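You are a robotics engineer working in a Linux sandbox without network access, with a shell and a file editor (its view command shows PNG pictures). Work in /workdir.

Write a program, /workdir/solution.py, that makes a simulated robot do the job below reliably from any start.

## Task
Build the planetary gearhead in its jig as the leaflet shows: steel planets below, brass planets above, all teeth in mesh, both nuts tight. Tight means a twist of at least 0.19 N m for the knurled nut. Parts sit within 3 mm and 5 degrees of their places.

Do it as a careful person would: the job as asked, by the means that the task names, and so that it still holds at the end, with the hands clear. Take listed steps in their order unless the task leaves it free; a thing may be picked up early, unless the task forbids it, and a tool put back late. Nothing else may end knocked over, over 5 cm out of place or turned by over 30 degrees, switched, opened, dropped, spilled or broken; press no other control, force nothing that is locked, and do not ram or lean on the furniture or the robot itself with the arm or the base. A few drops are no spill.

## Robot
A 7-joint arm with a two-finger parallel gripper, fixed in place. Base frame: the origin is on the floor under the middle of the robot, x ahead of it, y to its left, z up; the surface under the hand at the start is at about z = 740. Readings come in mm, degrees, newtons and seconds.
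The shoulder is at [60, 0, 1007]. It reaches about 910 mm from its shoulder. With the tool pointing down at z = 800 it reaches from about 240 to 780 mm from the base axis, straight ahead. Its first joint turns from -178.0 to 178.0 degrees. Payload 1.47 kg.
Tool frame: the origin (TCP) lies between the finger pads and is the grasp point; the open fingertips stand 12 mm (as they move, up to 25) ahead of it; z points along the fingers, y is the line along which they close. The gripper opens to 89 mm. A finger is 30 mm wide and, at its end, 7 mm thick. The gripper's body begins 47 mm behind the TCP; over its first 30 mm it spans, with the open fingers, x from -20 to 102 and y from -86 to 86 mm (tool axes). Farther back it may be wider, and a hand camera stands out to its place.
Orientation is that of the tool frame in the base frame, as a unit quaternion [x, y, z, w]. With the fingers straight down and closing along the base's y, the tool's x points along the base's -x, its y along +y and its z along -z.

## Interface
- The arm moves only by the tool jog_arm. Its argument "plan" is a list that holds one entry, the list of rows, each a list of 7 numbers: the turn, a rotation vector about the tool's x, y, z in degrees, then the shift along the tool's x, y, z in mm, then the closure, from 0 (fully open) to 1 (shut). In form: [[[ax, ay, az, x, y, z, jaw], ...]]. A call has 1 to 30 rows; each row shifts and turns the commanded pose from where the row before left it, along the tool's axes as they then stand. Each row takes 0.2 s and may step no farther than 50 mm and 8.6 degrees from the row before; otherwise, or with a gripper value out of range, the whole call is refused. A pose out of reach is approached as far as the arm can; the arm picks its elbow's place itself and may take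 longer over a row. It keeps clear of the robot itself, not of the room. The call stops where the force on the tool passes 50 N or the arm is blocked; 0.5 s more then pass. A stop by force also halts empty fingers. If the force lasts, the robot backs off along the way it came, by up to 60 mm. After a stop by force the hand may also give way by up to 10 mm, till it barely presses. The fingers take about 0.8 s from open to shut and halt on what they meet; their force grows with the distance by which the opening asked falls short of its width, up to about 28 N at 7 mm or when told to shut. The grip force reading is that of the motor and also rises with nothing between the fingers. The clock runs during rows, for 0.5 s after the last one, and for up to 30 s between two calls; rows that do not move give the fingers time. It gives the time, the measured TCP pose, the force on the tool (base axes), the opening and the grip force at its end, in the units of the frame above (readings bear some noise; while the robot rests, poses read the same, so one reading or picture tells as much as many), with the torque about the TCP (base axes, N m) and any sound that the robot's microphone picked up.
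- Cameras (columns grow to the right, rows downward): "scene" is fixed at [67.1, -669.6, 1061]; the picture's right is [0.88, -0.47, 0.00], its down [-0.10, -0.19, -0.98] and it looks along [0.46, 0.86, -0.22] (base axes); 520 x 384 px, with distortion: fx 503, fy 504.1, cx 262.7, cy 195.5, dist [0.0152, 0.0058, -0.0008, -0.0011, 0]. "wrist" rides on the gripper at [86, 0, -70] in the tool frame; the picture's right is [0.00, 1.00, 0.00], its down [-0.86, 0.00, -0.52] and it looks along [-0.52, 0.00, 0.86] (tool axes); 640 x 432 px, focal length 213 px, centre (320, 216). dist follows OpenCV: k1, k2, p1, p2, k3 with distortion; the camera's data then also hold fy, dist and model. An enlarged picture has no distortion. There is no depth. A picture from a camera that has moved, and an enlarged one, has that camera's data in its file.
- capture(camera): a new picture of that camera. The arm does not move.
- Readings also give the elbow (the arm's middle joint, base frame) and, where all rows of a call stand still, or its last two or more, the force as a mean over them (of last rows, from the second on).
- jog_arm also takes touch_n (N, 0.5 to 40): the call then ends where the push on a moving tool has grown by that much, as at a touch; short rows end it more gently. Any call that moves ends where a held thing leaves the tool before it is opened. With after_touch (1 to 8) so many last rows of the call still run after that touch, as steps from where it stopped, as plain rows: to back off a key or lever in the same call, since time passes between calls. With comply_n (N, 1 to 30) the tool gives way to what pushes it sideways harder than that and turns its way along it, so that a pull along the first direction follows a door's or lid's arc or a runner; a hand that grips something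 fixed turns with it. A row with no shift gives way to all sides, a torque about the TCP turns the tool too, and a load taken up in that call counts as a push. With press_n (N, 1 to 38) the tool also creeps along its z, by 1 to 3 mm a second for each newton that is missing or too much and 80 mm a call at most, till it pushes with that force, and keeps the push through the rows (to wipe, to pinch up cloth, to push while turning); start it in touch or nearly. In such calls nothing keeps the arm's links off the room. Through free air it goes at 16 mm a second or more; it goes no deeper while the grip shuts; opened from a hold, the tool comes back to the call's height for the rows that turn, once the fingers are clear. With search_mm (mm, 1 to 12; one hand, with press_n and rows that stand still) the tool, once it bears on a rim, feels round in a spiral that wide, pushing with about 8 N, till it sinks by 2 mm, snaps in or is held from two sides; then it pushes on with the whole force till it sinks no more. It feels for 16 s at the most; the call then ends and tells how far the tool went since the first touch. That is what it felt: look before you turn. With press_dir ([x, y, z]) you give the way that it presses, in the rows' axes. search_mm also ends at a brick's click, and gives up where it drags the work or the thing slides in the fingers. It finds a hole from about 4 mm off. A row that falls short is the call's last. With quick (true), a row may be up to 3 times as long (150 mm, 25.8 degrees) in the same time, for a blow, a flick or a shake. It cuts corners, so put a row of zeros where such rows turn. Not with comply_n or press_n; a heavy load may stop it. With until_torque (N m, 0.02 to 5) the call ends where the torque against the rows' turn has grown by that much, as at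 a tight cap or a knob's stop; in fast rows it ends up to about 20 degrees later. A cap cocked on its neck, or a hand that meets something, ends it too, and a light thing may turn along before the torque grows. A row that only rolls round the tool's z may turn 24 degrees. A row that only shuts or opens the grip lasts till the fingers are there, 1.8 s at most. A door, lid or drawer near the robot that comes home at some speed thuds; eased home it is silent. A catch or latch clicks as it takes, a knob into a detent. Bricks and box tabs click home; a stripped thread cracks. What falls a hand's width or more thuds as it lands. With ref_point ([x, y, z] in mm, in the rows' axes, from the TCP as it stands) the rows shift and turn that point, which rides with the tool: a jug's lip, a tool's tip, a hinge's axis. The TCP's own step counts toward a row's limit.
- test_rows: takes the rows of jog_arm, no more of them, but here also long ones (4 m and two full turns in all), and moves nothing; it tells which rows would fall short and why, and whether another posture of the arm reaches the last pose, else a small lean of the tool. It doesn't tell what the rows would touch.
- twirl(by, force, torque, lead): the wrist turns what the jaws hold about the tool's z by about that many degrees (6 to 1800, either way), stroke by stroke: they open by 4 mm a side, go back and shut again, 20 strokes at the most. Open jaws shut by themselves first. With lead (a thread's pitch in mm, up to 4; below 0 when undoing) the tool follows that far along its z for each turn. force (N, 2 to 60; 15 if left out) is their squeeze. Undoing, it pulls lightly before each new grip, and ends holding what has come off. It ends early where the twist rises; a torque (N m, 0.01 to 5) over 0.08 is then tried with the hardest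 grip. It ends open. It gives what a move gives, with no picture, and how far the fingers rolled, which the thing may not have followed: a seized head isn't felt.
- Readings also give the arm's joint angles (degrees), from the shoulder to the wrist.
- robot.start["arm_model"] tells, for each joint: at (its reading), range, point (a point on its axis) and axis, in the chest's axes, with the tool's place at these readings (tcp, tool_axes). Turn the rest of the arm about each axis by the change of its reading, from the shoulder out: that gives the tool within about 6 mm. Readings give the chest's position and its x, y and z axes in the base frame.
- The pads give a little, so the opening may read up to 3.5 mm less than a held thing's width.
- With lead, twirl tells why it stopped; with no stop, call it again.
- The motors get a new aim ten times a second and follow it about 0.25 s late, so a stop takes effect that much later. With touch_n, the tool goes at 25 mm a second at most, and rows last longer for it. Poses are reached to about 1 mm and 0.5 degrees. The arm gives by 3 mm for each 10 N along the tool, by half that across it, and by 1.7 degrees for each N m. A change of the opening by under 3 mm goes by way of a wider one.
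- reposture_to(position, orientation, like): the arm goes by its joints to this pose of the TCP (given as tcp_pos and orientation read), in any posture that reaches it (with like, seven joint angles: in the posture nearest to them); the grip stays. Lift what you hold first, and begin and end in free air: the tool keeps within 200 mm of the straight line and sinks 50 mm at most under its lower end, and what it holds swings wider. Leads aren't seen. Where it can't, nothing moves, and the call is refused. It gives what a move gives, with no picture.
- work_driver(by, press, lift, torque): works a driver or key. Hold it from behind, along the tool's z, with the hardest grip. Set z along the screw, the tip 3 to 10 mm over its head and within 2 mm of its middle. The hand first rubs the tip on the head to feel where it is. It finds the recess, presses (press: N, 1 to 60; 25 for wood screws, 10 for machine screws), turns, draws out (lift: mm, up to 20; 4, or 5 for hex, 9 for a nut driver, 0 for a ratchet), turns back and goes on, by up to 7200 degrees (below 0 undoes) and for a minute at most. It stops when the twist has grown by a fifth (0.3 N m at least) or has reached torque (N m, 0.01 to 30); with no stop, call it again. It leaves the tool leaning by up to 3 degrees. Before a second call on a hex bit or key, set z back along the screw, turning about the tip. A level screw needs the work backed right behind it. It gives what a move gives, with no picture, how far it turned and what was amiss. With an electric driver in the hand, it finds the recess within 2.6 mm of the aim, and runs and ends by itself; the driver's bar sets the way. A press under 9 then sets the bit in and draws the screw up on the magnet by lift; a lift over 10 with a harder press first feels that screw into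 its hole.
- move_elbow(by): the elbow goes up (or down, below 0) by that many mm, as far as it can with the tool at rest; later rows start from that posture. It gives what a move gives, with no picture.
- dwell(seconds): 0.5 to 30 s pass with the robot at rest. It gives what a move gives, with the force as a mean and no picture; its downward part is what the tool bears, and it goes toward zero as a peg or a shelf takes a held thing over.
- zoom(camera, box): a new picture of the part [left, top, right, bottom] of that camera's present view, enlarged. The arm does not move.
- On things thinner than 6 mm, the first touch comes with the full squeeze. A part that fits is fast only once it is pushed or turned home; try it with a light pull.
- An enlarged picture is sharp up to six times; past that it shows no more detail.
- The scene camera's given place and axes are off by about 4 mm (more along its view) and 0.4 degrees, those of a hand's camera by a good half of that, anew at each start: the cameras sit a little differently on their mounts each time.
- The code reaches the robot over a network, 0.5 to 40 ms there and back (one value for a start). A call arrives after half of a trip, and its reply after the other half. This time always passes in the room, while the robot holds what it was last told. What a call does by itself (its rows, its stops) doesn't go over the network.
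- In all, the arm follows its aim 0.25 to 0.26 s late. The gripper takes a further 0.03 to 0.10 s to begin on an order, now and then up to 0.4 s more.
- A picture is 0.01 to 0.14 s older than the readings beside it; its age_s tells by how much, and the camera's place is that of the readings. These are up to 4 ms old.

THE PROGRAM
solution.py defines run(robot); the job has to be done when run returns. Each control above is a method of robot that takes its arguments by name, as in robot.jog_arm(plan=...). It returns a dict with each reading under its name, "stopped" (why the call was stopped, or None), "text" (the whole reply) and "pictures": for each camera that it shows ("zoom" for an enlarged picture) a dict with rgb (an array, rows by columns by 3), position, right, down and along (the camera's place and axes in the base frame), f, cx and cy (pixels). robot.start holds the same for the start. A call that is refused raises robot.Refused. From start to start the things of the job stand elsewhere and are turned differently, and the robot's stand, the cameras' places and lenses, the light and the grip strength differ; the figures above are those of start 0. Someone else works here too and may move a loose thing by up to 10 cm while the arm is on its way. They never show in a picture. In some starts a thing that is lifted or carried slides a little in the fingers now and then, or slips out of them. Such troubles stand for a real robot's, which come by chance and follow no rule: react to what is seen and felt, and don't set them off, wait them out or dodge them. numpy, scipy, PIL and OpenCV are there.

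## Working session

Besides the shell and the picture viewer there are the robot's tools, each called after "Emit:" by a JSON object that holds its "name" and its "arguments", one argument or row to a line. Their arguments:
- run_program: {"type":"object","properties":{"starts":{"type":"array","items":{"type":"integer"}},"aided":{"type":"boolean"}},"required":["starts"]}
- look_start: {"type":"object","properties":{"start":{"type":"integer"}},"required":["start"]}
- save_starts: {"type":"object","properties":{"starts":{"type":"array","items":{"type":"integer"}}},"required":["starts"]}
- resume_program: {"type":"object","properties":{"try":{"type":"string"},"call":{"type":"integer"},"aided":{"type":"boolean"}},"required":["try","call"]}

Start 0 reads:
t: 0.0
tcp_pos: [395.3, 197.7, 1053.6]
orientation: [0.0, 1.0, 0.0, 0.0]
force: [0.5, 0.3, 0.2]
moment: [-0.03, 0.03, 0.0]
finger_gap: 89.0
gripper_force: 0.1
joint angles: [67.3, -20.9, -30.8, 120.3, -10.8, 78.0, -139.6]
elbow: [58.8, -66.7, 1294.9]
chest position: [-0.0, -0.1, 1007.0]
chest axes: [[1.0, 0.0, 0.0], [0.0, 1.0, 0.0], [0.0, 0.0, 1.0]]
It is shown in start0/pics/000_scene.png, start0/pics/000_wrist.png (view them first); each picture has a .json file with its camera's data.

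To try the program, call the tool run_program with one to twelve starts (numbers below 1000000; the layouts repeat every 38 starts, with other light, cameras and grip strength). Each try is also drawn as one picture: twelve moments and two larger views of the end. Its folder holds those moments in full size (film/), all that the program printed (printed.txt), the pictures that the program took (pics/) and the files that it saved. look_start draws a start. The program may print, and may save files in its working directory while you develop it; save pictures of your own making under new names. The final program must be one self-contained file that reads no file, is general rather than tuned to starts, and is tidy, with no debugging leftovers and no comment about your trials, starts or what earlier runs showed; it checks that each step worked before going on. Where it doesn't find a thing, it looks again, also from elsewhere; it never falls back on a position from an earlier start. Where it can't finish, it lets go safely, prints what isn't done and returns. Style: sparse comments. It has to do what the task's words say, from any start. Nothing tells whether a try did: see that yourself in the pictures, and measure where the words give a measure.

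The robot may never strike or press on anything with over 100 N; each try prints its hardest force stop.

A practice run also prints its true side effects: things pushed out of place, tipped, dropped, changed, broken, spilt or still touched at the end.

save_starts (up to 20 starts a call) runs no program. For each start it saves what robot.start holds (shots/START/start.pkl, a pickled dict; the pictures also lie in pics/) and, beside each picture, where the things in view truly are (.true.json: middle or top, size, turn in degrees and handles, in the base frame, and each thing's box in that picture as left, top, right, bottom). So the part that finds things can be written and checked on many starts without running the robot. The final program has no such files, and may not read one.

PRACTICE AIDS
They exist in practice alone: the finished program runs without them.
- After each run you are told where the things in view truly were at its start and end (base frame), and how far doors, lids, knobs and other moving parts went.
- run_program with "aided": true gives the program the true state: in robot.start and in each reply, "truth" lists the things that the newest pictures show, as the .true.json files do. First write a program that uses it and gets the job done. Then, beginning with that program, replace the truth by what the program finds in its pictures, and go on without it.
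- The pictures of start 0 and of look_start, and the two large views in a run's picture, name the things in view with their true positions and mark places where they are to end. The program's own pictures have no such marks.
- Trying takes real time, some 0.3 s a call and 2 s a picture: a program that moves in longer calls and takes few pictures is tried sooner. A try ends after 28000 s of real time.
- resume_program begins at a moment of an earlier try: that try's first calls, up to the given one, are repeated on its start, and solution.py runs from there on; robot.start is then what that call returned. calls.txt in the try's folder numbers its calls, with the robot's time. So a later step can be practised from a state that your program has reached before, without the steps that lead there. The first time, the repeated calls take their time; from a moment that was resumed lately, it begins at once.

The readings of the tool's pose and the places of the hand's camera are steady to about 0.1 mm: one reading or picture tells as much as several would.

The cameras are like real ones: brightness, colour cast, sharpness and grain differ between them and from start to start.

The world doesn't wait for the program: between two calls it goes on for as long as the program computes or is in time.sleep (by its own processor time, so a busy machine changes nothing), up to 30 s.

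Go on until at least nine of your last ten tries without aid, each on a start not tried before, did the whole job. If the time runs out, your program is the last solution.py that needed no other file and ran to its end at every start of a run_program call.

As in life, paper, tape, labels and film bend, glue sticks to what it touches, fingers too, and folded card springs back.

```bash
cd /workdir; ls -laR . | head -50; cat start0/pics/*.json; nproc; free -g; python3 -c "import cv2, scipy, numpy; print(cv2.__version__, scipy.__version__, numpy.__version__)"
```

```text
.:
total 16
drwxr-xr-x  4 agent agent 4096 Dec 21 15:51 .
drwxr-xr-x 22 root  root  4096 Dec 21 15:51 ..
drwxr-xr-x  2 agent agent 4096 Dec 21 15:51 pics
drwxr-xr-x  3 agent agent 4096 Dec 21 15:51 start0

./pics:
total 8
drwxr-xr-x 2 agent agent 4096 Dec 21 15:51 .
drwxr-xr-x 4 agent agent 4096 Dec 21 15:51 ..

./start0:
total 12
drwxr-xr-x 3 agent agent 4096 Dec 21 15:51 .
drwxr-xr-x 4 agent agent 4096 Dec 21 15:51 ..
drwxr-xr-x 2 agent agent 4096 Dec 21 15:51 pics

./start0/pics:
total 624
drwxr-xr-x 2 agent agent   4096 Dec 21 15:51 .
drwxr-xr-x 3 agent agent   4096 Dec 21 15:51 ..
-rw-r--r-- 1 agent agent    275 Jan  1  1970 000_scene.json
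-rw-r--r-- 1 agent agent 283927 Jan  1  1970 000_scene.png
-rw-r--r-- 1 agent agent    194 Jan  1  1970 000_wrist.json
-rw-r--r-- 1 agent agent 335563 Jan  1  1970 000_wrist.png
{"position": [67.1, -669.6, 1061.0], "right": [0.8834, -0.4687, 0.0], "down": [-0.1022, -0.1926, -0.9759], "along": [0.4574, 0.8621, -0.2181], "f": 503.0, "cx": 262.7, "cy": 195.5, "fy": 504.1, "dist": [0.0152, 0.0058, -0.0008, -0.0011, 0], "model": "radial", "age_s": 0.083}{"position": [310.0, 198.6, 1123.4], "right": [-0.0004, 1.0, 0.0016], "down": [0.8559, -0.0005, 0.5173], "along": [0.5173, 0.0015, -0.8559], "f": 212.9, "cx": 320.0, "cy": 216.0, "age_s": 0.039}2
               total        used        free      shared  buff/cache   available
Mem:               3           0           3           0           0           3
Swap:              0           0           0
4.12.0 1.16.1 2.3.5
```

View /workdir/start0/pics/000_scene.png

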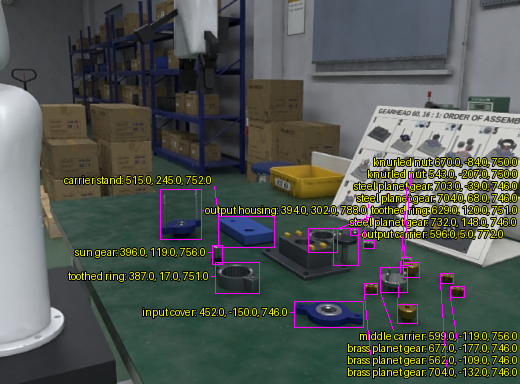

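View /workdir/start0/pics/000_wrist.png

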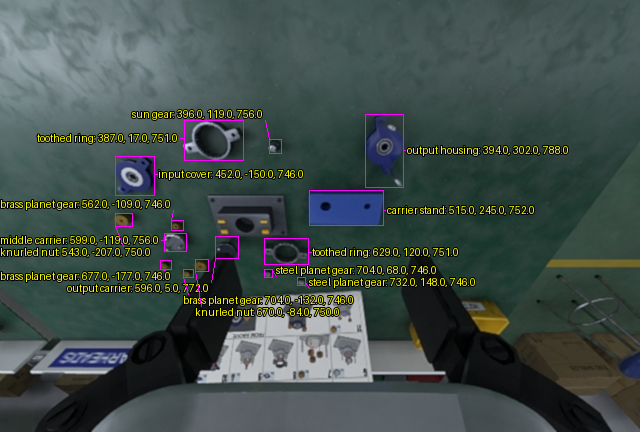

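```bash
cd /workdir; cat > solution.py <<'E'
import numpy as np
def run(robot):
    s=robot.start
    for k,v in s.items():
        if k!='pictures': print(k,v)
    print([m for m in dir(robot) if not m.startswith('_')])
    for box in ([330,90,520,250],[370,95,450,165],[440,95,520,165],[350,150,440,220],[430,150,520,230],[150,170,300,290],[250,210,380,290],[340,240,480,335]):
        r=robot.zoom(camera='scene',box=box)
    print(r['text'])
    for box in ([190,280,380,390],[170,105,300,190],[190,180,320,275],[300,100,420,235],[100,145,220,290]):
        r=robot.zoom(camera='wrist',box=box)
    print(r['text'])
E
```

```text
(no output)
```

Emit:
{"name": "run_program", "arguments": {
  "starts": [0],
  "aided": true
}}

```text
start 0: the program ran to its end; ended at 0 s after 13 calls; force stops 0; side effects: none; picture: runs/001_start0/film.png
truly, at the start (base frame, mm): output housing middle [394.0, 302.0, 788.0], turned -163.0 degrees; output carrier middle [596.0, 5.0, 772.0], turned -130.0 degrees; middle carrier middle [599.0, -119.0, 756.0], turned -18.0 degrees; sun gear middle [396.0, 119.0, 756.0], turned -110.0 degrees; steel planet gear middle [732.0, 148.0, 746.0], turned -15.0 degrees; steel planet gear middle [704.0, 68.0, 746.0], turned 79.0 degrees; steel planet gear middle [703.0, -39.0, 746.0], turned 6.0 degrees; toothed ring middle [629.0, 120.0, 751.0], turned 81.0 degrees; brass planet gear middle [677.0, -177.0, 746.0], turned -111.0 degrees; brass planet gear middle [562.0, -109.0, 746.0], turned 31.0 degrees; brass planet gear middle [704.0, -132.0, 746.0], turned -23.0 degrees; toothed ring middle [387.0, 17.0, 751.0], turned -75.0 degrees; input cover middle [452.0, -150.0, 746.0], turned -49.0 degrees; knurled nut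 middle [543.0, -207.0, 750.0], turned 134.0 degrees; knurled nut middle [670.0, -84.0, 750.0], turned 48.0 degrees; carrier stand middle [515.0, 245.0, 752.0], turned -90.0 degrees
truly, at the end (base frame, mm): output housing middle [394.0, 302.0, 788.0], turned -163.0 degrees; output carrier middle [596.0, 5.0, 772.0], turned -130.0 degrees; middle carrier middle [599.0, -119.0, 756.0], turned -18.0 degrees; sun gear middle [396.0, 119.0, 756.0], turned -110.0 degrees; steel planet gear middle [732.0, 148.0, 746.0], turned -15.0 degrees; steel planet gear middle [704.0, 68.0, 746.0], turned 79.0 degrees; steel planet gear middle [703.0, -39.0, 746.0], turned 6.0 degrees; toothed ring middle [629.0, 120.0, 751.0], turned 81.0 degrees; brass planet gear middle [677.0, -177.0, 746.0], turned -111.0 degrees; brass planet gear middle [562.0, -109.0, 746.0], turned 31.0 degrees; brass planet gear middle [704.0, -132.0, 746.0], turned -23.0 degrees; toothed ring middle [387.0, 17.0, 751.0], turned -75.0 degrees; input cover middle [452.0, -150.0, 746.0], turned -49.0 degrees; knurled nut middle [543.0, -207.0, 750.0], turned 134.0 degrees; knurled nut middle [670.0, -84.0, 750.0], turned 48.0 degrees; carrier stand middle [515.0, 245.0, 752.0], turned -90.0 degrees
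[19.0, 19.0, 12.0], 'yaw': -15.0, 'tilt': 0, 'foot_top_z': [740.0, 752.0]}, {'name': 'steel planet gear', 'centre': [704.0, 68.0, 746.0], 'size': [19.0, 19.0, 12.0], 'yaw': 79.0, 'tilt': 0, 'foot_top_z': [740.0, 752.0]}, {'name': 'steel planet gear', 'centre': [703.0, -39.0, 746.0], 'size': [19.0, 19.0, 12.0], 'yaw': 6.0, 'tilt': 0, 'foot_top_z': [740.0, 752.0]}, {'name': 'toothed ring', 'centre': [629.0, 120.0, 751.0], 'size': [96.0, 60.0, 22.0], 'yaw': 81.0, 'tilt': 0, 'foot_top_z': [740.0, 761.0]}, {'name': 'brass planet gear', 'centre': [677.0, -177.0, 746.0], 'size': [19.0, 19.0, 12.0], 'yaw': -111.0, 'tilt': 0, 'foot_top_z': [740.0, 752.0]}, {'name': 'brass planet gear', 'centre': [562.0, -109.0, 746.0], 'size': [19.0, 19.0, 12.0], 'yaw': 31.0, 'tilt': 0, 'foot_top_z': [740.0, 752.0]}, {'name': 'brass planet gear', 'centre': [704.0, -132.0, 746.0], 'size': [19.0, 19.0, 12.0], 'yaw': -23.0, 'tilt': 0, 'foot_top_z': [740.0, 752.0]}, {'name': 'toothed ring', 'centre': [387.0, 17.0, 751.0], 'size': [96.0, 60.0, 22.0], 'yaw': -75.0, 'tilt': 0, 'foot_top_z': [740.0, 761.0]}, {'name': 'input cover', 'centre': [452.0, -150.0, 746.0], 'size': [96.0, 60.0, 12.0], 'yaw': -49.0, 'tilt': 0, 'foot_top_z': [740.0, 752.0]}, {'name': 'knurled nut', 'centre': [543.0, -207.0, 750.0], 'size': [25.0, 25.0, 20.0], 'yaw': 134.0, 'tilt': 0, 'foot_top_z': [740.0, 760.0]}, {'name': 'knurled nut', 'centre': [670.0, -84.0, 750.0], 'size': [25.0, 25.0, 20.0], 'yaw': 48.0, 'tilt': 0, 'foot_top_z': [740.0, 760.0]}, {'name': 'carrier stand', 'centre': [515.0, 245.0, 752.0], 'size': [140.0, 68.0, 24.0], 'yaw': -90.0, 'tilt': 0, 'foot_top_z': [740.0, 764.0]}]
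arm_model {'at': [67.28, -20.89, -30.84, 120.32, -10.79, 78.03, -139.61], 'range': [[-175.0, 175.0], [-116.0, 118.0], [-175.0, 175.0], [-3.0, 181.0], [-175.0, 175.0], [-95.0, 178.0], [-175.0, 175.0]], 'point': [[60.0, 0.0, 0.0], [60.0, 0.0, 0.0], [19.6, -96.4, 273.7], [60.7, -67.9, 289.8], [337.3, 148.4, 293.3], [337.3, 148.4, 293.3], [395.3, 197.6, 196.3]], 'axis': [[0.0, 0.0, 1.0], [-0.9224, 0.3862, 0.0], [-0.1377, -0.3289, 0.9343], [-0.6071, 0.7733, 0.1828], [0.7451, 0.6339, -0.2073], [-0.648, 0.7616, -0.0003], [0.0003, -0.0001, -1.0]], 'slides': [False, False, False, False, False, False, False], 'tcp': [395.3, 197.6, 46.5], 'tool_axes': [[-1.0, -0.0001, -0.0003], [-0.0001, 1.0, -0.0001], [0.0003, -0.0001, -1.0]]}
['Refused', 'start']
3.72 times; it has an f, cx and cy of its own
2.98 times; it has an f, cx and cy of its own
```

Emit:
{"name": "save_starts", "arguments": {
  "starts": [0,1,2,3,4,5,6,7,8,9,10,11,12,13,14,15,16,17,18,19]
}}

```text
shots/0: start.pkl, pics/000_scene.true.json, pics/000_wrist.true.json
shots/1: start.pkl, pics/000_scene.true.json, pics/000_wrist.true.json
shots/2: start.pkl, pics/000_scene.true.json, pics/000_wrist.true.json
shots/3: start.pkl, pics/000_scene.true.json, pics/000_wrist.true.json
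shots/4: start.pkl, pics/000_scene.true.json, pics/000_wrist.true.json
shots/5: start.pkl, pics/000_scene.true.json, pics/000_wrist.true.json
shots/6: start.pkl, pics/000_scene.true.json, pics/000_wrist.true.json
shots/7: start.pkl, pics/000_scene.true.json, pics/000_wrist.true.json
shots/8: start.pkl, pics/000_scene.true.json, pics/000_wrist.true.json
shots/9: start.pkl, pics/000_scene.true.json, pics/000_wrist.true.json
shots/10: start.pkl, pics/000_scene.true.json, pics/000_wrist.true.json
shots/11: start.pkl, pics/000_scene.true.json, pics/000_wrist.true.json
shots/12: start.pkl, pics/000_scene.true.json, pics/000_wrist.true.json
shots/13: start.pkl, pics/000_scene.true.json, pics/000_wrist.true.json
shots/14: start.pkl, pics/000_scene.true.json, pics/000_wrist.true.json
shots/15: start.pkl, pics/000_scene.true.json, pics/000_wrist.true.json
shots/16: start.pkl, pics/000_scene.true.json, pics/000_wrist.true.json
shots/17: start.pkl, pics/000_scene.true.json, pics/000_wrist.true.json
shots/18: start.pkl, pics/000_scene.true.json, pics/000_wrist.true.json
shots/19: start.pkl, pics/000_scene.true.json, pics/000_wrist.true.json
```

```bash
cd /workdir; ls -R runs/001_start0; cat runs/001_start0/printed.txt | cut -c1-1500; cat runs/001_start0/calls.txt; cat shots/0/pics/000_scene.true.json
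```

```text
runs/001_start0:
calls.txt
film
film.png
pics
printed.txt
solution.py

runs/001_start0/film:
00_0s.png
01_0s.png
02_0s.png
03_0s.png
04_0s.png
05_0s.png
06_0s.png
07_0s.png
08_0s.png
09_0s.png
10_0s.png
11_0s.png

runs/001_start0/pics:
000_scene.json
000_scene.png
000_wrist.json
000_wrist.png
001_zoom.json
001_zoom.png
002_zoom.json
002_zoom.png
003_zoom.json
003_zoom.png
004_zoom.json
004_zoom.png
005_zoom.json
005_zoom.png
006_zoom.json
006_zoom.png
007_zoom.json
007_zoom.png
008_zoom.json
008_zoom.png
009_zoom.json
009_zoom.png
010_zoom.json
010_zoom.png
011_zoom.json
011_zoom.png
012_zoom.json
012_zoom.png
013_zoom.json
013_zoom.png
stopped None
text t: 0.0
tcp_pos: [395.3, 197.7, 1053.6]
orientation: [0.0, 1.0, 0.0, 0.0]
force: [0.5, 0.3, 0.2]
moment: [-0.03, 0.03, 0.0]
finger_gap: 89.0
gripper_force: 0.1
joint angles: [67.3, -20.9, -30.8, 120.3, -10.8, 78.0, -139.6]
elbow: [58.8, -66.7, 1294.9]
chest position: [-0.0, -0.1, 1007.0]
chest axes: [[1.0, 0.0, 0.0], [0.0, 1.0, 0.0], [0.0, 0.0, 1.0]]
t 0.0
tcp_pos [395.3, 197.7, 1053.6]
orientation [0.0, 1.0, 0.0, 0.0]
force [0.5, 0.3, 0.2]
moment [-0.03, 0.03, 0.0]
finger_gap 89.0
gripper_force 0.1
joint angles [67.3, -20.9, -30.8, 120.3, -10.8, 78.0, -139.6]
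elbow [58.8, -66.7, 1294.9]
chest position [-0.0, -0.1, 1007.0]
chest axes [[1.0, 0.0, 0.0], [0.0, 1.0, 0.0], [0.0, 0.0, 1.0]]
truth [{'name': 'output housing', 'centre': [394.0, 302.0, 788.0], 'size': [96.0, 60.0, 95.0], 'yaw': -163.0, 'tilt': 0, 'foot_top_z': [740.0, 835.0]}, {'name': 'output carrier', 'centre': [596.0, 5.0, 772.0], 'size': [43.0, 43.0, 64.0], 'yaw': -130.0, 'tilt': 0, 'foot_top_z': [740.0, 804.0]}, {'name': 'middle carrier', 'centre': [599.0, -119.0, 756.0], 'size': [43.0, 43.0, 32.0], 'yaw': -18.0, 'tilt': 0, 'foot_top_z': [740.0, 772.0]}, {'name': 'sun gear', 'centre': [396.0, 119.0, 756.0], 'size': [19.0, 19.0, 33.0], 'yaw': -110.0, 'tilt': 0, 'foot_top_z': [740.0, 773.0]}, {'name': 'steel planet gear', 'centre': [732.0, 148.0, 746.0], 'size': [19.0, 19.0, 12.0], 'yaw': -15.0, 'tilt': 0, 'foot_top_z': [740.0, 752.0]}, {'name': 'steel planet gear', 'centre': [704.0, 68.0, 746.0], 'size': [19.0, 19.0, 12.0], 'yaw': 79.0, 'tilt': 0, 'foot_top_z': [740.0, 752.0]}, {'name': 'steel planet gear', 'centre': [703.0, -39.0, 746.0], 'size': [19.0, 19.0, 12.0], 'yaw': 6.0, 'tilt': 0, 'foot_top_z': [740.0, 752.0]}, {'name': 'toothed ring', 'centre': [629.0, 120.0, 751.0], 'size': [96.0, 60.0, 22.0], 'yaw': 81.0, 'tilt': 0, 'foot_top_z': [740.0, 761.0]}, {'name': 'brass planet gear', 'centre': [677.0, -177.0, 746.0], 'size': [19.0, 19.0, 12.0], 'yaw': -111.0, 'tilt': 0, 'foot_top_z': [740.0, 752.0]}, {'name': 'brass planet gear', 'centre': [562.0, -109.0, 746.0], 'size': [19.0, 19.0, 12.0], 'yaw': 31.0, 'tilt': 0, 'foot_top_z': [740.0, 752.0]}, {'name': 'brass planet gear', 'centre': [704.0,
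arm_model {'at': [67.28, -20.89, -30.84, 120.32, -10.79, 78.03, -139.61], 'range': [[-175.0, 175.0], [-116.0, 118.0], [-175.0, 175.0], [-3.0, 181.0], [-175.0, 175.0], [-95.0, 178.0], [-175.0, 175.0]], 'point': [[60.0, 0.0, 0.0], [60.0, 0.0, 0.0], [19.6, -96.4, 273.7], [60.7, -67.9, 289.8], [337.3, 148.4, 293.3], [337.3, 148.4, 293.3], [395.3, 197.6, 196.3]], 'axis': [[0.0, 0.0, 1.0], [-0.9224, 0.3862, 0.0], [-0.1377, -0.3289, 0.9343], [-0.6071, 0.7733, 0.1828], [0.7451, 0.6339, -0.2073], [-0.648, 0.7616, -0.0003], [0.0003, -0.0001, -1.0]], 'slides': [False, False, False, False, False, False, False], 'tcp': [395.3, 197.6, 46.5], 'tool_axes': [[-1.0, -0.0001, -0.0003], [-0.0001, 1.0, -0.0001], [0.0003, -0.0001, -1.0]]}
['Refused', 'start']
3.72 times; it has an f, cx and cy of its own
2.98 times; it has an f, cx and cy of its own
1 0.1 s zoom
2 0.1 s zoom
3 0.1 s zoom
4 0.1 s zoom
5 0.1 s zoom
6 0.1 s zoom
7 0.2 s zoom
8 0.2 s zoom
9 0.2 s zoom
10 0.2 s zoom
11 0.2 s zoom
12 0.2 s zoom
13 0.3 s zoom
{"time_s": 0.0, "things": [{"name": "output housing", "centre": [394.0, 302.0, 788.0], "size": [96.0, 60.0, 95.0], "yaw": -163.0, "tilt": 0, "foot_top_z": [740.0, 835.0], "box": [160, 189, 201, 239]}, {"name": "output carrier", "centre": [596.0, 5.0, 772.0], "size": [43.0, 43.0, 64.0], "yaw": -130.0, "tilt": 0, "foot_top_z": [740.0, 804.0], "box": [333, 228, 358, 265]}, {"name": "middle carrier", "centre": [599.0, -119.0, 756.0], "size": [43.0, 43.0, 32.0], "yaw": -18.0, "tilt": 0, "foot_top_z": [740.0, 772.0], "box": [380, 267, 407, 292]}, {"name": "sun gear", "centre": [396.0, 119.0, 756.0], "size": [19.0, 19.0, 33.0], "yaw": -110.0, "tilt": 0, "foot_top_z": [740.0, 773.0], "box": [212, 245, 222, 264]}, {"name": "steel planet gear", "centre": [732.0, 148.0, 746.0], "size": [19.0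, 19.0, 12.0], "yaw": -15.0, "tilt": 0, "foot_top_z": [740.0, 752.0], "box": [350, 228, 358, 235]}, {"name": "steel planet gear", "centre": [704.0, 68.0, 746.0], "size": [19.0, 19.0, 12.0], "yaw": 79.0, "tilt": 0, "foot_top_z": [740.0, 752.0], "box": [363, 240, 374, 248]}, {"name": "steel planet gear", "centre": [703.0, -39.0, 746.0], "size": [19.0, 19.0, 12.0], "yaw": 6.0, "tilt": 0, "foot_top_z": [740.0, 752.0], "box": [401, 257, 411, 265]}, {"name": "toothed ring", "centre": [629.0, 120.0, 751.0], "size": [96.0, 60.0, 22.0], "yaw": 81.0, "tilt": 0, "foot_top_z": [740.0, 761.0], "box": [308, 228, 337, 252]}, {"name": "brass planet gear", "centre": [677.0, -177.0, 746.0], "size": [19.0, 19.0, 12.0], "yaw": -111.0, "tilt": 0, "foot_top_z": [740.0, 752.0], "box": [450, 286, 464, 297]}, {"name": "brass planet gear", "centre": [562.0, -109.0, 746.0], "size": [19.0, 19.0, 12.0], "yaw": 31.0, "tilt": 0, "foot_top_z": [740.0, 752.0], "box": [364, 283, 377, 294]}, {"name": "brass planet gear", "centre": [704.0, -132.0, 746.0], "size": [19.0, 19.0, 12.0], "yaw": -23.0, "tilt": 0, "foot_top_z": [740.0, 752.0], "box": [440, 273, 453, 283]}, {"name": "toothed ring", "centre": [387.0, 17.0, 751.0], "size": [96.0, 60.0, 22.0], "yaw": -75.0, "tilt": 0, "foot_top_z": [740.0, 761.0], "box": [215, 262, 259, 293]}, {"name": "input cover", "centre": [452.0, -150.0, 746.0], "size": [96.0, 60.0, 12.0], "yaw": -49.0, "tilt": 0, "foot_top_z": [740.0, 752.0], "box": [294, 301, 363, 327]}, {"name": "knurled nut", "centre": [543.0, -207.0, 750.0], "size": [25.0, 25.0, 20.0], "yaw": 134.0, "tilt": 0, "foot_top_z": [740.0, 760.0], "box": [397, 304, 417, 323]}, {"name": "knurled nut", "centre": [670.0, -84.0, 750.0], "size": [25.0, 25.0, 20.0], "yaw": 48.0, "tilt": 0, "foot_top_z": [740.0, 760.0], "box":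 [403, 262, 419, 277]}, {"name": "carrier stand", "centre": [515.0, 245.0, 752.0], "size": [140.0, 68.0, 24.0], "yaw": -90.0, "tilt": 0, "foot_top_z": [740.0, 764.0], "box": [218, 216, 274, 247]}]}
```

View /workdir/runs/001_start0/film.png

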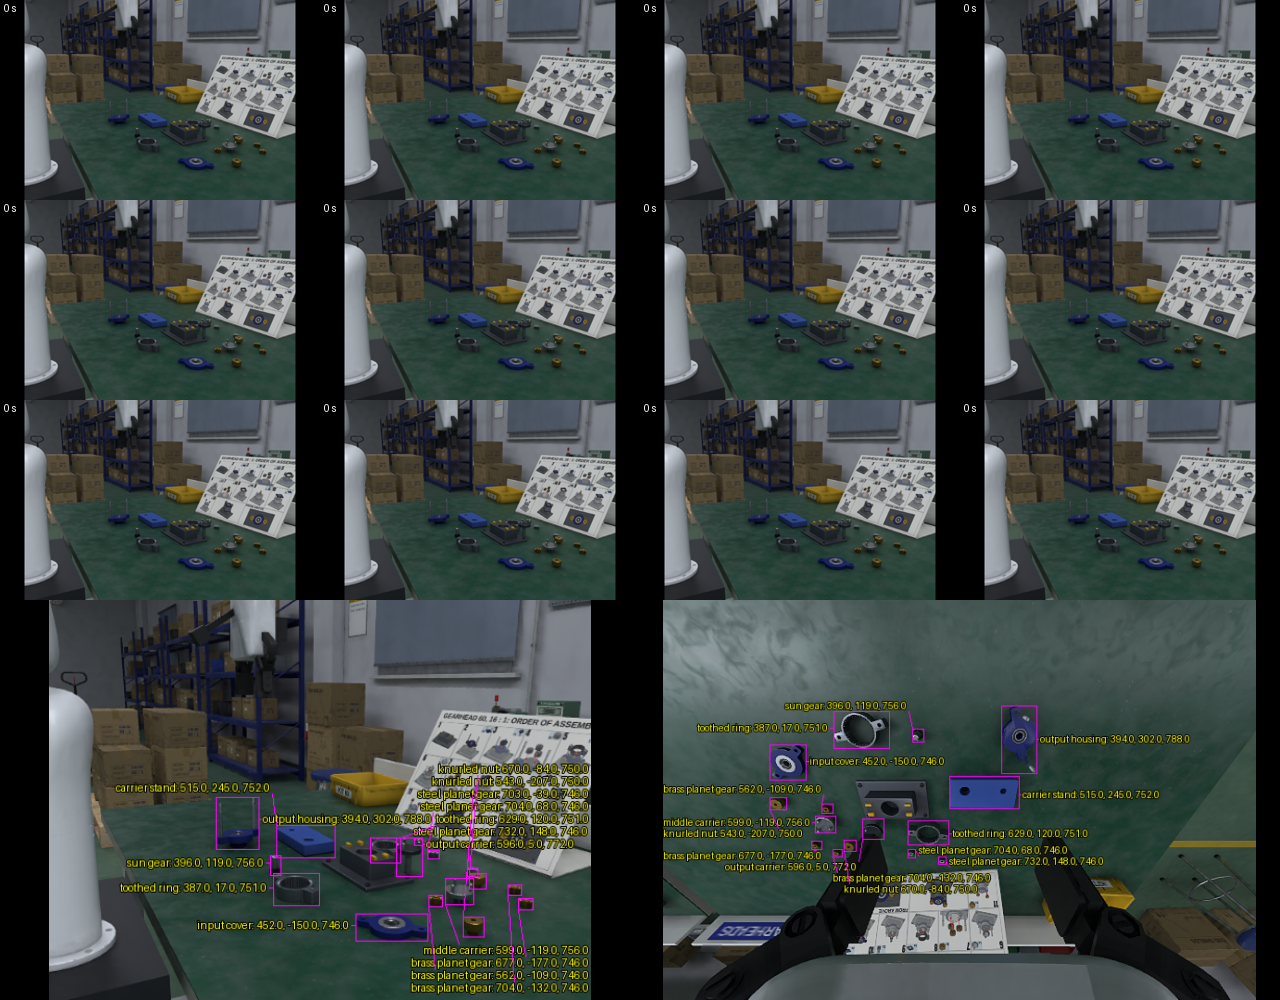

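View /workdir/runs/001_start0/pics/001_zoom.png

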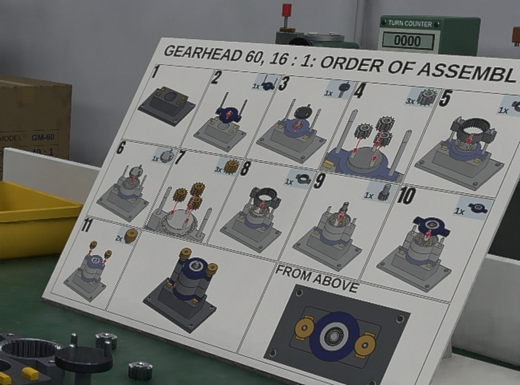

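View /workdir/runs/001_start0/pics/011_zoom.png

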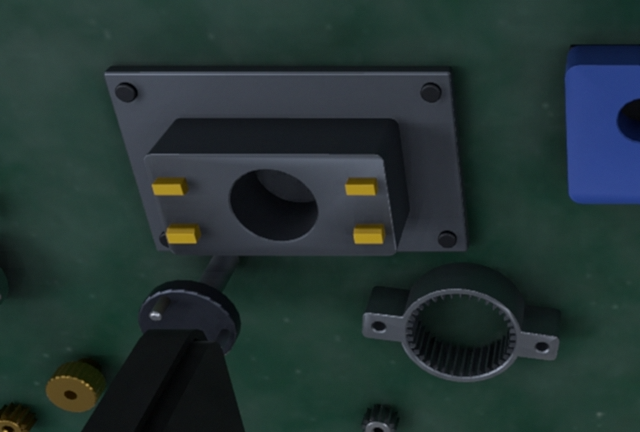

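View /workdir/runs/001_start0/pics/007_zoom.png

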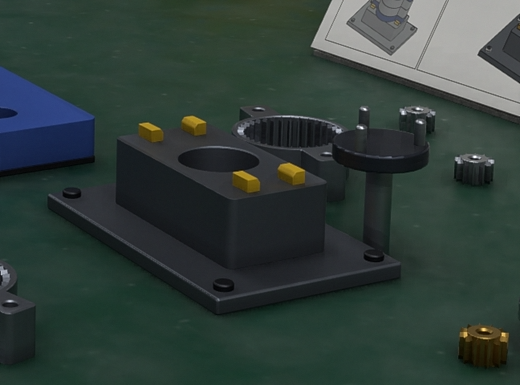

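```bash
cd /workdir; cat runs/001_start0/pics/011_zoom.json; echo; cat runs/001_start0/pics/007_zoom.json; python3 -c "
from PIL import Image
import glob
for f in sorted(glob.glob('runs/001_start0/pics/*.png')): print(f, Image.open(f).size)"; pip list 2>/dev/null
```

```text
{"position": [309.9, 198.6, 1123.4], "right": [-0.0007, 1.0, 0.0012], "down": [0.8559, -0.0001, 0.5173], "along": [0.5173, 0.0014, -0.8559], "f": 968.3, "cx": 615.6, "cy": 163.7, "age_s": 0.027}
{"position": [67.1, -669.6, 1061.0], "right": [0.8834, -0.4687, 0.0], "down": [-0.1022, -0.1926, -0.9759], "along": [0.4574, 0.8621, -0.2181], "f": 2012.9, "cx": 50.5, "cy": -25.1, "age_s": 0.044}runs/001_start0/pics/000_scene.png (520, 384)
runs/001_start0/pics/000_wrist.png (640, 432)
runs/001_start0/pics/001_zoom.png (520, 385)
runs/001_start0/pics/002_zoom.png (520, 385)
runs/001_start0/pics/003_zoom.png (520, 385)
runs/001_start0/pics/004_zoom.png (520, 385)
runs/001_start0/pics/005_zoom.png (520, 385)
runs/001_start0/pics/006_zoom.png (520, 385)
runs/001_start0/pics/007_zoom.png (520, 385)
runs/001_start0/pics/008_zoom.png (520, 385)
runs/001_start0/pics/009_zoom.png (640, 432)
runs/001_start0/pics/010_zoom.png (640, 432)
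runs/001_start0/pics/011_zoom.png (640, 432)
runs/001_start0/pics/012_zoom.png (640, 432)
runs/001_start0/pics/013_zoom.png (640, 432)
```

```bash
cd /workdir; python3 -c "
from PIL import Image
ims=[Image.open(f'runs/001_start0/pics/{i:03d}_zoom.png') for i in (2,3,4,5)]
o=Image.new('RGB',(1040,770))
for k,i in enumerate(ims): o.paste(i,((k%2)*520,(k//2)*385))
o.resize((1560,1155),Image.LANCZOS).save('/tmp/a.png')
ims=[Image.open(f'runs/001_start0/pics/{i:03d}_zoom.png') for i in (10,12,13,6,8)]
o=Image.new('RGB',(1280,432*3))
for k,i in enumerate(ims): o.paste(i,((k%2)*640,(k//2)*432))
o.save('/tmp/b.png')
"
```

```text
(no output)
```

View /tmp/a.png

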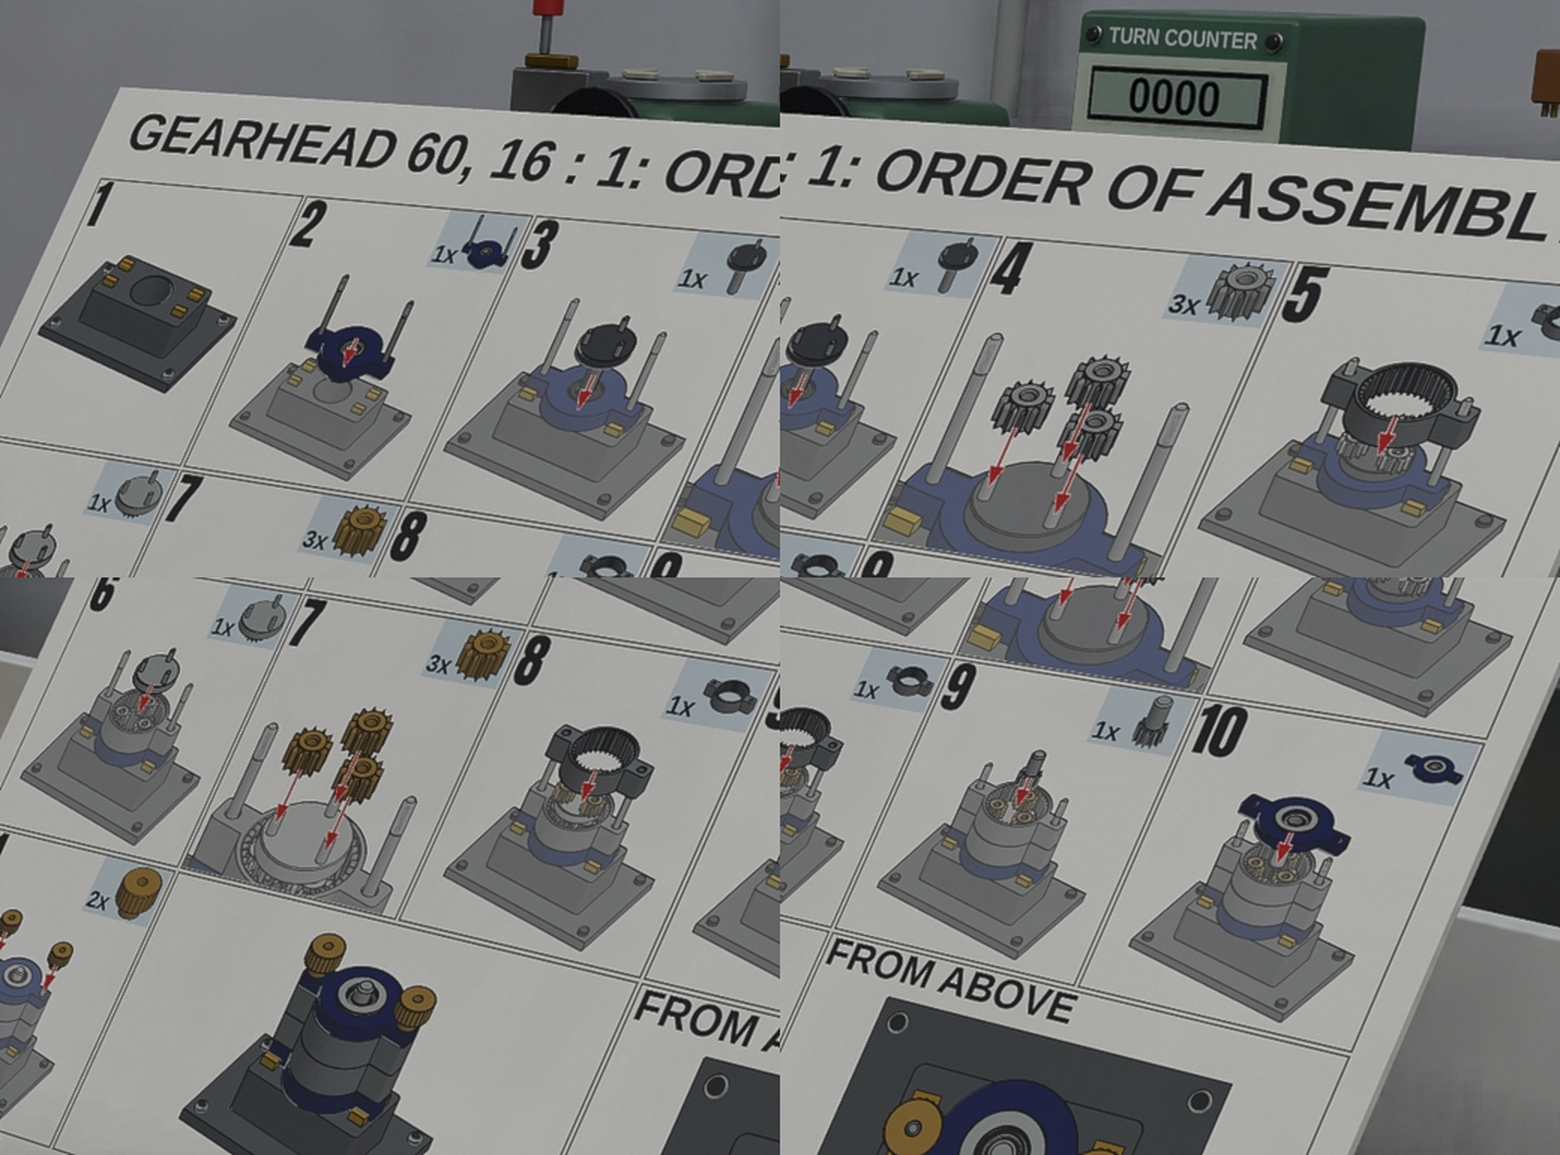

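View /tmp/b.png

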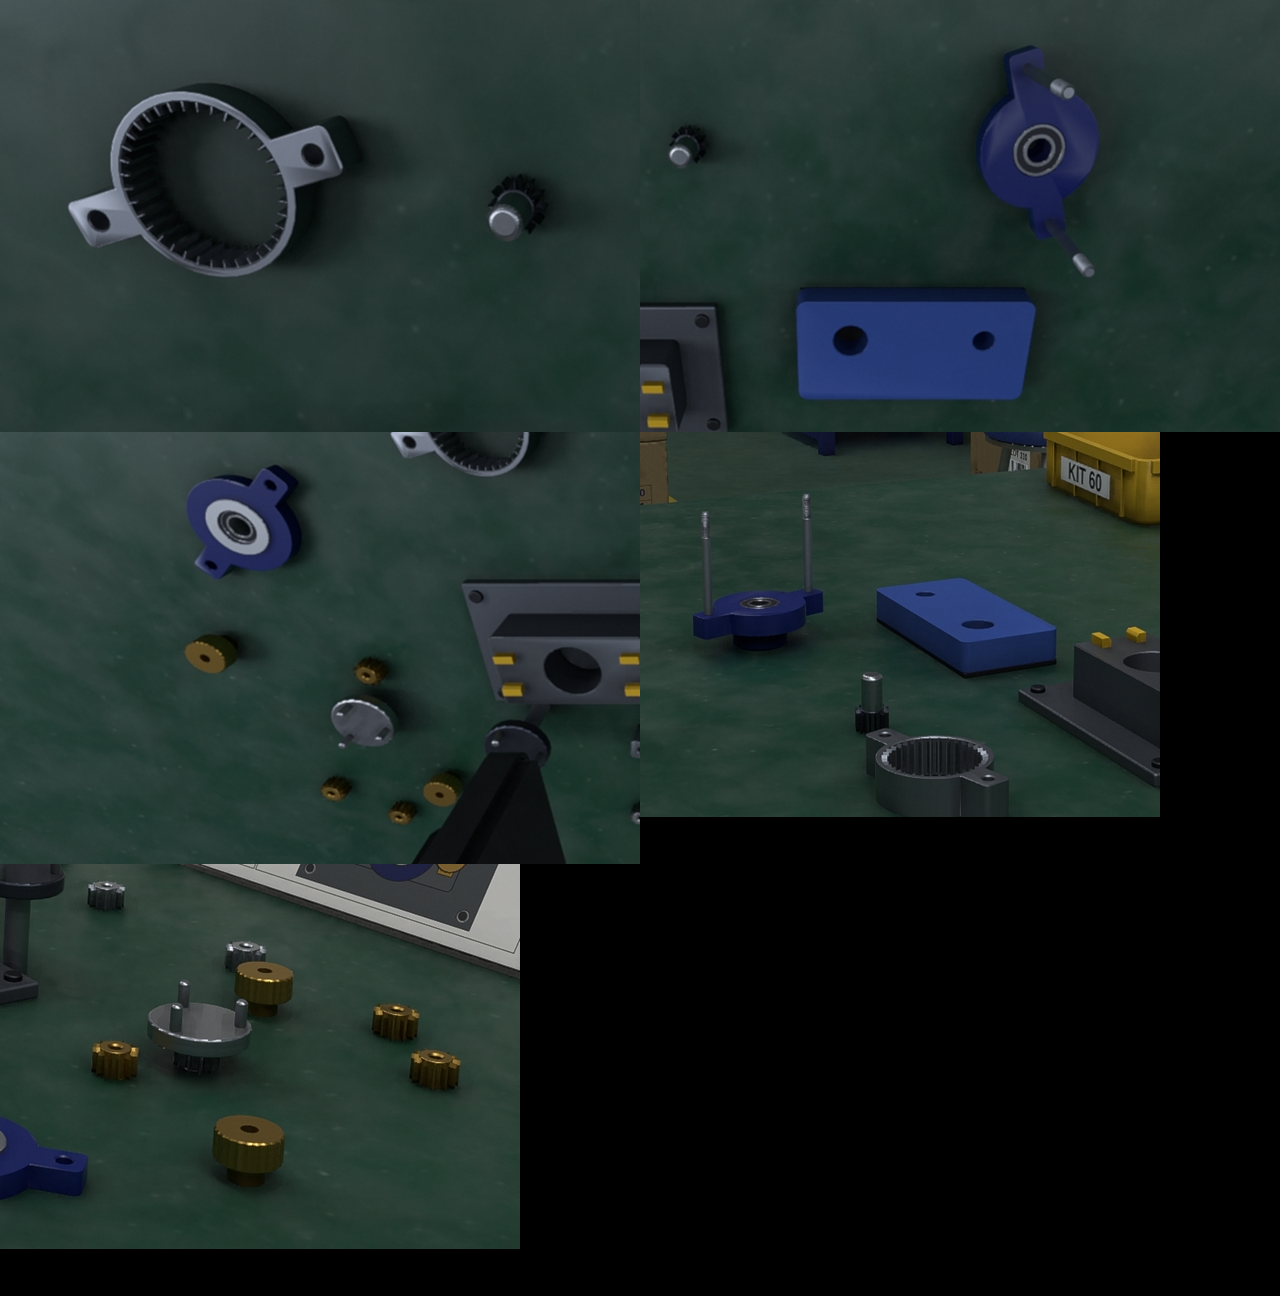

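```bash
cd /workdir; cat > /tmp/lay.py <<'E'
import json,pickle,numpy as np
from PIL import Image
import collections
al=collections.defaultdict(list)
for s in range(20):
    st=pickle.load(open(f'shots/{s}/start.pkl','rb'))
    T={}
    for c in ('scene','wrist'):
        for t in json.load(open(f'shots/{s}/pics/000_{c}.true.json'))['things']:
            T[(t['name'],tuple(t['centre']))]=t
    print(s,st['tcp_pos'],st['orientation'],len(T),st['pictures']['scene']['position'],st['pictures']['scene']['along'],round(st['pictures']['wrist']['f'],1),st['pictures']['wrist']['rgb'].shape, [ (t['centre'],t['yaw']) for t in T.values() if t['name']=='carrier stand'])
    for t in T.values(): al[t['name']].append(t['centre']+t['size']+[t['tilt'],t['foot_top_z'][0]])
for k,v in al.items():
    v=np.array(v); print(k,len(v),v.min(0),v.max(0))
print(st.keys(), {k:(v if k!='rgb' else 0) for k,v in st['pictures']['wrist'].items()})
o=Image.new('RGB',(640*3,432*3))
for s in range(1,10):
    st=pickle.load(open(f'shots/{s}/start.pkl','rb'))
    o.paste(Image.fromarray(st['pictures']['wrist']['rgb']),(((s-1)%3)*640,((s-1)//3)*432))
o.save('/tmp/a.png')
o=Image.new('RGB',(520*3,384*3))
for s in range(1,10):
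    st=pickle.load(open(f'shots/{s}/start.pkl','rb'))
    o.paste(Image.fromarray(st['pictures']['scene']['rgb']),(((s-1)%3)*520,((s-1)//3)*384))
o.save('/tmp/b.png')
E
python3 /tmp/lay.py
```

```text
0 [395.3, 197.7, 1053.6] [0.0, 1.0, 0.0, 0.0] 16 [  67.1 -669.6 1061. ] [ 0.4574  0.8621 -0.2181] 212.9 (432, 640, 3) [([515.0, 245.0, 752.0], -90.0)]
1 [377.4, 267.7, 1083.9] [0.0, 1.0, 0.0, 0.0] 16 [ -98.9 -686.7 1197. ] [ 0.6361  0.6898 -0.3457] 212.9 (432, 640, 3) [([515.0, 145.0, 752.0], -90.0)]
2 [457.5, 68.9, 1020.7] [0.0, 1.0, 0.0, 0.0] 16 [ 339.5  895.1 1065.2] [ 0.2579 -0.9349 -0.2439] 212.9 (432, 640, 3) [([515.0, 245.0, 752.0], -90.0)]
3 [478.6, -100.7, 1032.7] [0.0, 1.0, 0.0, 0.0] 15 [  75.1 -681.9 1190.4] [ 0.4479  0.8171 -0.3628] 212.9 (432, 640, 3) []
4 [388.9, -47.9, 1075.7] [0.0, 1.0, 0.0, 0.0] 15 [ 368.5 -829.1 1271.5] [ 0.1664  0.86   -0.4825] 212.9 (432, 640, 3) []
5 [452.5, 283.7, 1033.9] [0.0, 1.0, 0.0, 0.0] 16 [  -2.2  716.3 1128.6] [ 0.5391 -0.7887 -0.2953] 212.9 (432, 640, 3) [([515.0, 145.0, 752.0], -90.0)]
6 [399.8, -248.8, 1060.5] [-0.001, 1.0, 0.0, 0.0] 15 [ 293.8 -686.  1178.1] [ 0.3659  0.8407 -0.3991] 212.9 (432, 640, 3) []
7 [388.7, -51.0, 1085.5] [0.0, 1.0, 0.0, 0.0] 15 [ 142.5  810.1 1209.8] [ 0.4625 -0.8044 -0.3729] 212.9 (432, 640, 3) []
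8 [262.1, 259.1, 1000.9] [0.0, 1.0, 0.0, 0.0] 16 [  34.4 -621.3 1229.4] [ 0.5087  0.7448 -0.4318] 212.9 (432, 640, 3) [([438.0, 254.0, 752.0], -114.0)]
9 [412.3, 339.4, 1020.0] [0.0, 1.0, 0.0, 0.0] 16 [   29.7 -1096.6  1130.3] [ 0.417   0.8845 -0.2092] 212.9 (432, 640, 3) [([565.0, 195.0, 752.0], -90.0)]
10 [232.2, 335.1, 1087.6] [0.0, 1.0, 0.0, 0.0] 15 [ 142.  -661.9 1253.6] [ 0.443   0.7786 -0.4444] 212.9 (432, 640, 3) []
11 [456.0, -79.2, 997.8] [0.0, 1.0, 0.0, 0.0] 16 [ 295.2 -952.7 1062.5] [ 0.1679  0.9605 -0.2218] 212.9 (432, 640, 3) [([515.0, 95.0, 752.0], -90.0)]
12 [455.4, 52.5, 1079.7] [0.0, 1.0, 0.0, 0.0] 16 [ 275.8  851.6 1273.2] [ 0.2049 -0.86   -0.4674] 212.9 (432, 640, 3) [([515.0, 245.0, 752.0], -90.0)]
13 [381.0, -363.0, 1051.9] [0.0, 1.0, 0.0, 0.0] 15 [ -77.6  643.9 1118. ] [ 0.7101 -0.6577 -0.2513] 212.9 (432, 640, 3) []
14 [422.1, 50.8, 1060.7] [0.0, 1.0, 0.0, 0.0] 16 [-254.9  892.6 1374.8] [ 0.61   -0.6848 -0.3988] 212.9 (432, 640, 3) [([515.0, 195.0, 752.0], -90.0)]
15 [467.5, 43.9, 1068.7] [0.0, 1.0, 0.0, 0.0] 16 [ 268.2  876.7 1266.2] [ 0.1564 -0.8714 -0.4649] 212.9 (432, 640, 3) [([515.0, 245.0, 752.0], -90.0)]
16 [471.5, 250.3, 993.7] [0.0, 1.0, -0.001, 0.0] 16 [ -95.2  691.  1156.8] [ 0.6598 -0.7058 -0.258 ] 212.9 (432, 640, 3) [([632.0, 283.0, 752.0], -80.0)]
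17 [417.5, -53.4, 1092.1] [0.0, 1.0, 0.0, 0.0] 15 [  72.1  942.3 1191.3] [ 0.435  -0.8291 -0.3513] 212.9 (432, 640, 3) []
18 [381.8, -306.2, 1069.6] [0.0, 1.0, 0.0, 0.0] 15 [ 175.9  851.  1254.8] [ 0.3537 -0.8312 -0.4289] 212.9 (432, 640, 3) []
19 [436.3, 31.6, 1011.5] [0.0, 1.0, 0.0, 0.0] 16 [ 251.1  801.5 1133.7] [ 0.3349 -0.9025 -0.2708] 212.9 (432, 640, 3) [([621.0, 92.0, 752.0], -96.0)]
output housing 20 [316. -51. 788.  96.  60.  95.   0. 740.] [764. 500. 788.  96.  60.  95.   0. 740.]
output carrier 20 [343. -27. 772.  43.  43.  64.   0. 740.] [716. 445. 772.  43.  43.  64.   0. 740.]
middle carrier 20 [ 412. -119.  756.   43.   43.   32.    0.  740.] [736. 474. 767.  43.  43.  32.   4. 748.]
sun gear 20 [361.  85. 756.  19.  19.  33.   0. 740.] [820. 448. 756.  19.  19.  33.   0. 740.]
steel planet gear 60 [ 285. -378.  746.   19.   19.   12.    0.  740.] [860. 278. 746.  19.  19.  12.   0. 740.]
toothed ring 40 [ 319. -466.  751.   96.   60.   22.    0.  740.] [751. 131. 751.  96.  60.  22.   0. 740.]
brass planet gear 60 [ 324. -429.  746.   19.   19.   12.    0.  740.] [759. 375. 746.  19.  19.  12.   0. 740.]
input cover 20 [ 368. -219.  746.   96.   60.   12.    0.  740.] [774. 314. 746.  96.  60.  12.   0. 740.]
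knurled nut 40 [ 351. -423.  750.   25.   25.   20.    0.  740.] [786. 202. 750.  25.  25.  20.   0. 740.]
carrier stand 12 [438.  92. 752. 140.  68.  24.   0. 740.] [632. 283. 752. 140.  68.  24.   0. 740.]
dict_keys(['stopped', 'text', 't', 'tcp_pos', 'orientation', 'force', 'moment', 'finger_gap', 'gripper_force', 'joint angles', 'elbow', 'chest position', 'chest axes', 'pictures', 'arm_model']) {'position': array([ 350.2,   33. , 1081.2]), 'right': array([-6.0e-04,  1.0e+00, -2.3e-03]), 'down': array([0.8553, 0.0017, 0.5182]), 'along': array([ 0.5182, -0.0016, -0.8553]), 'f': 212.9, 'cx': 320.0, 'cy': 216.0, 'age_s': 0.114, 'rgb': 0}
```

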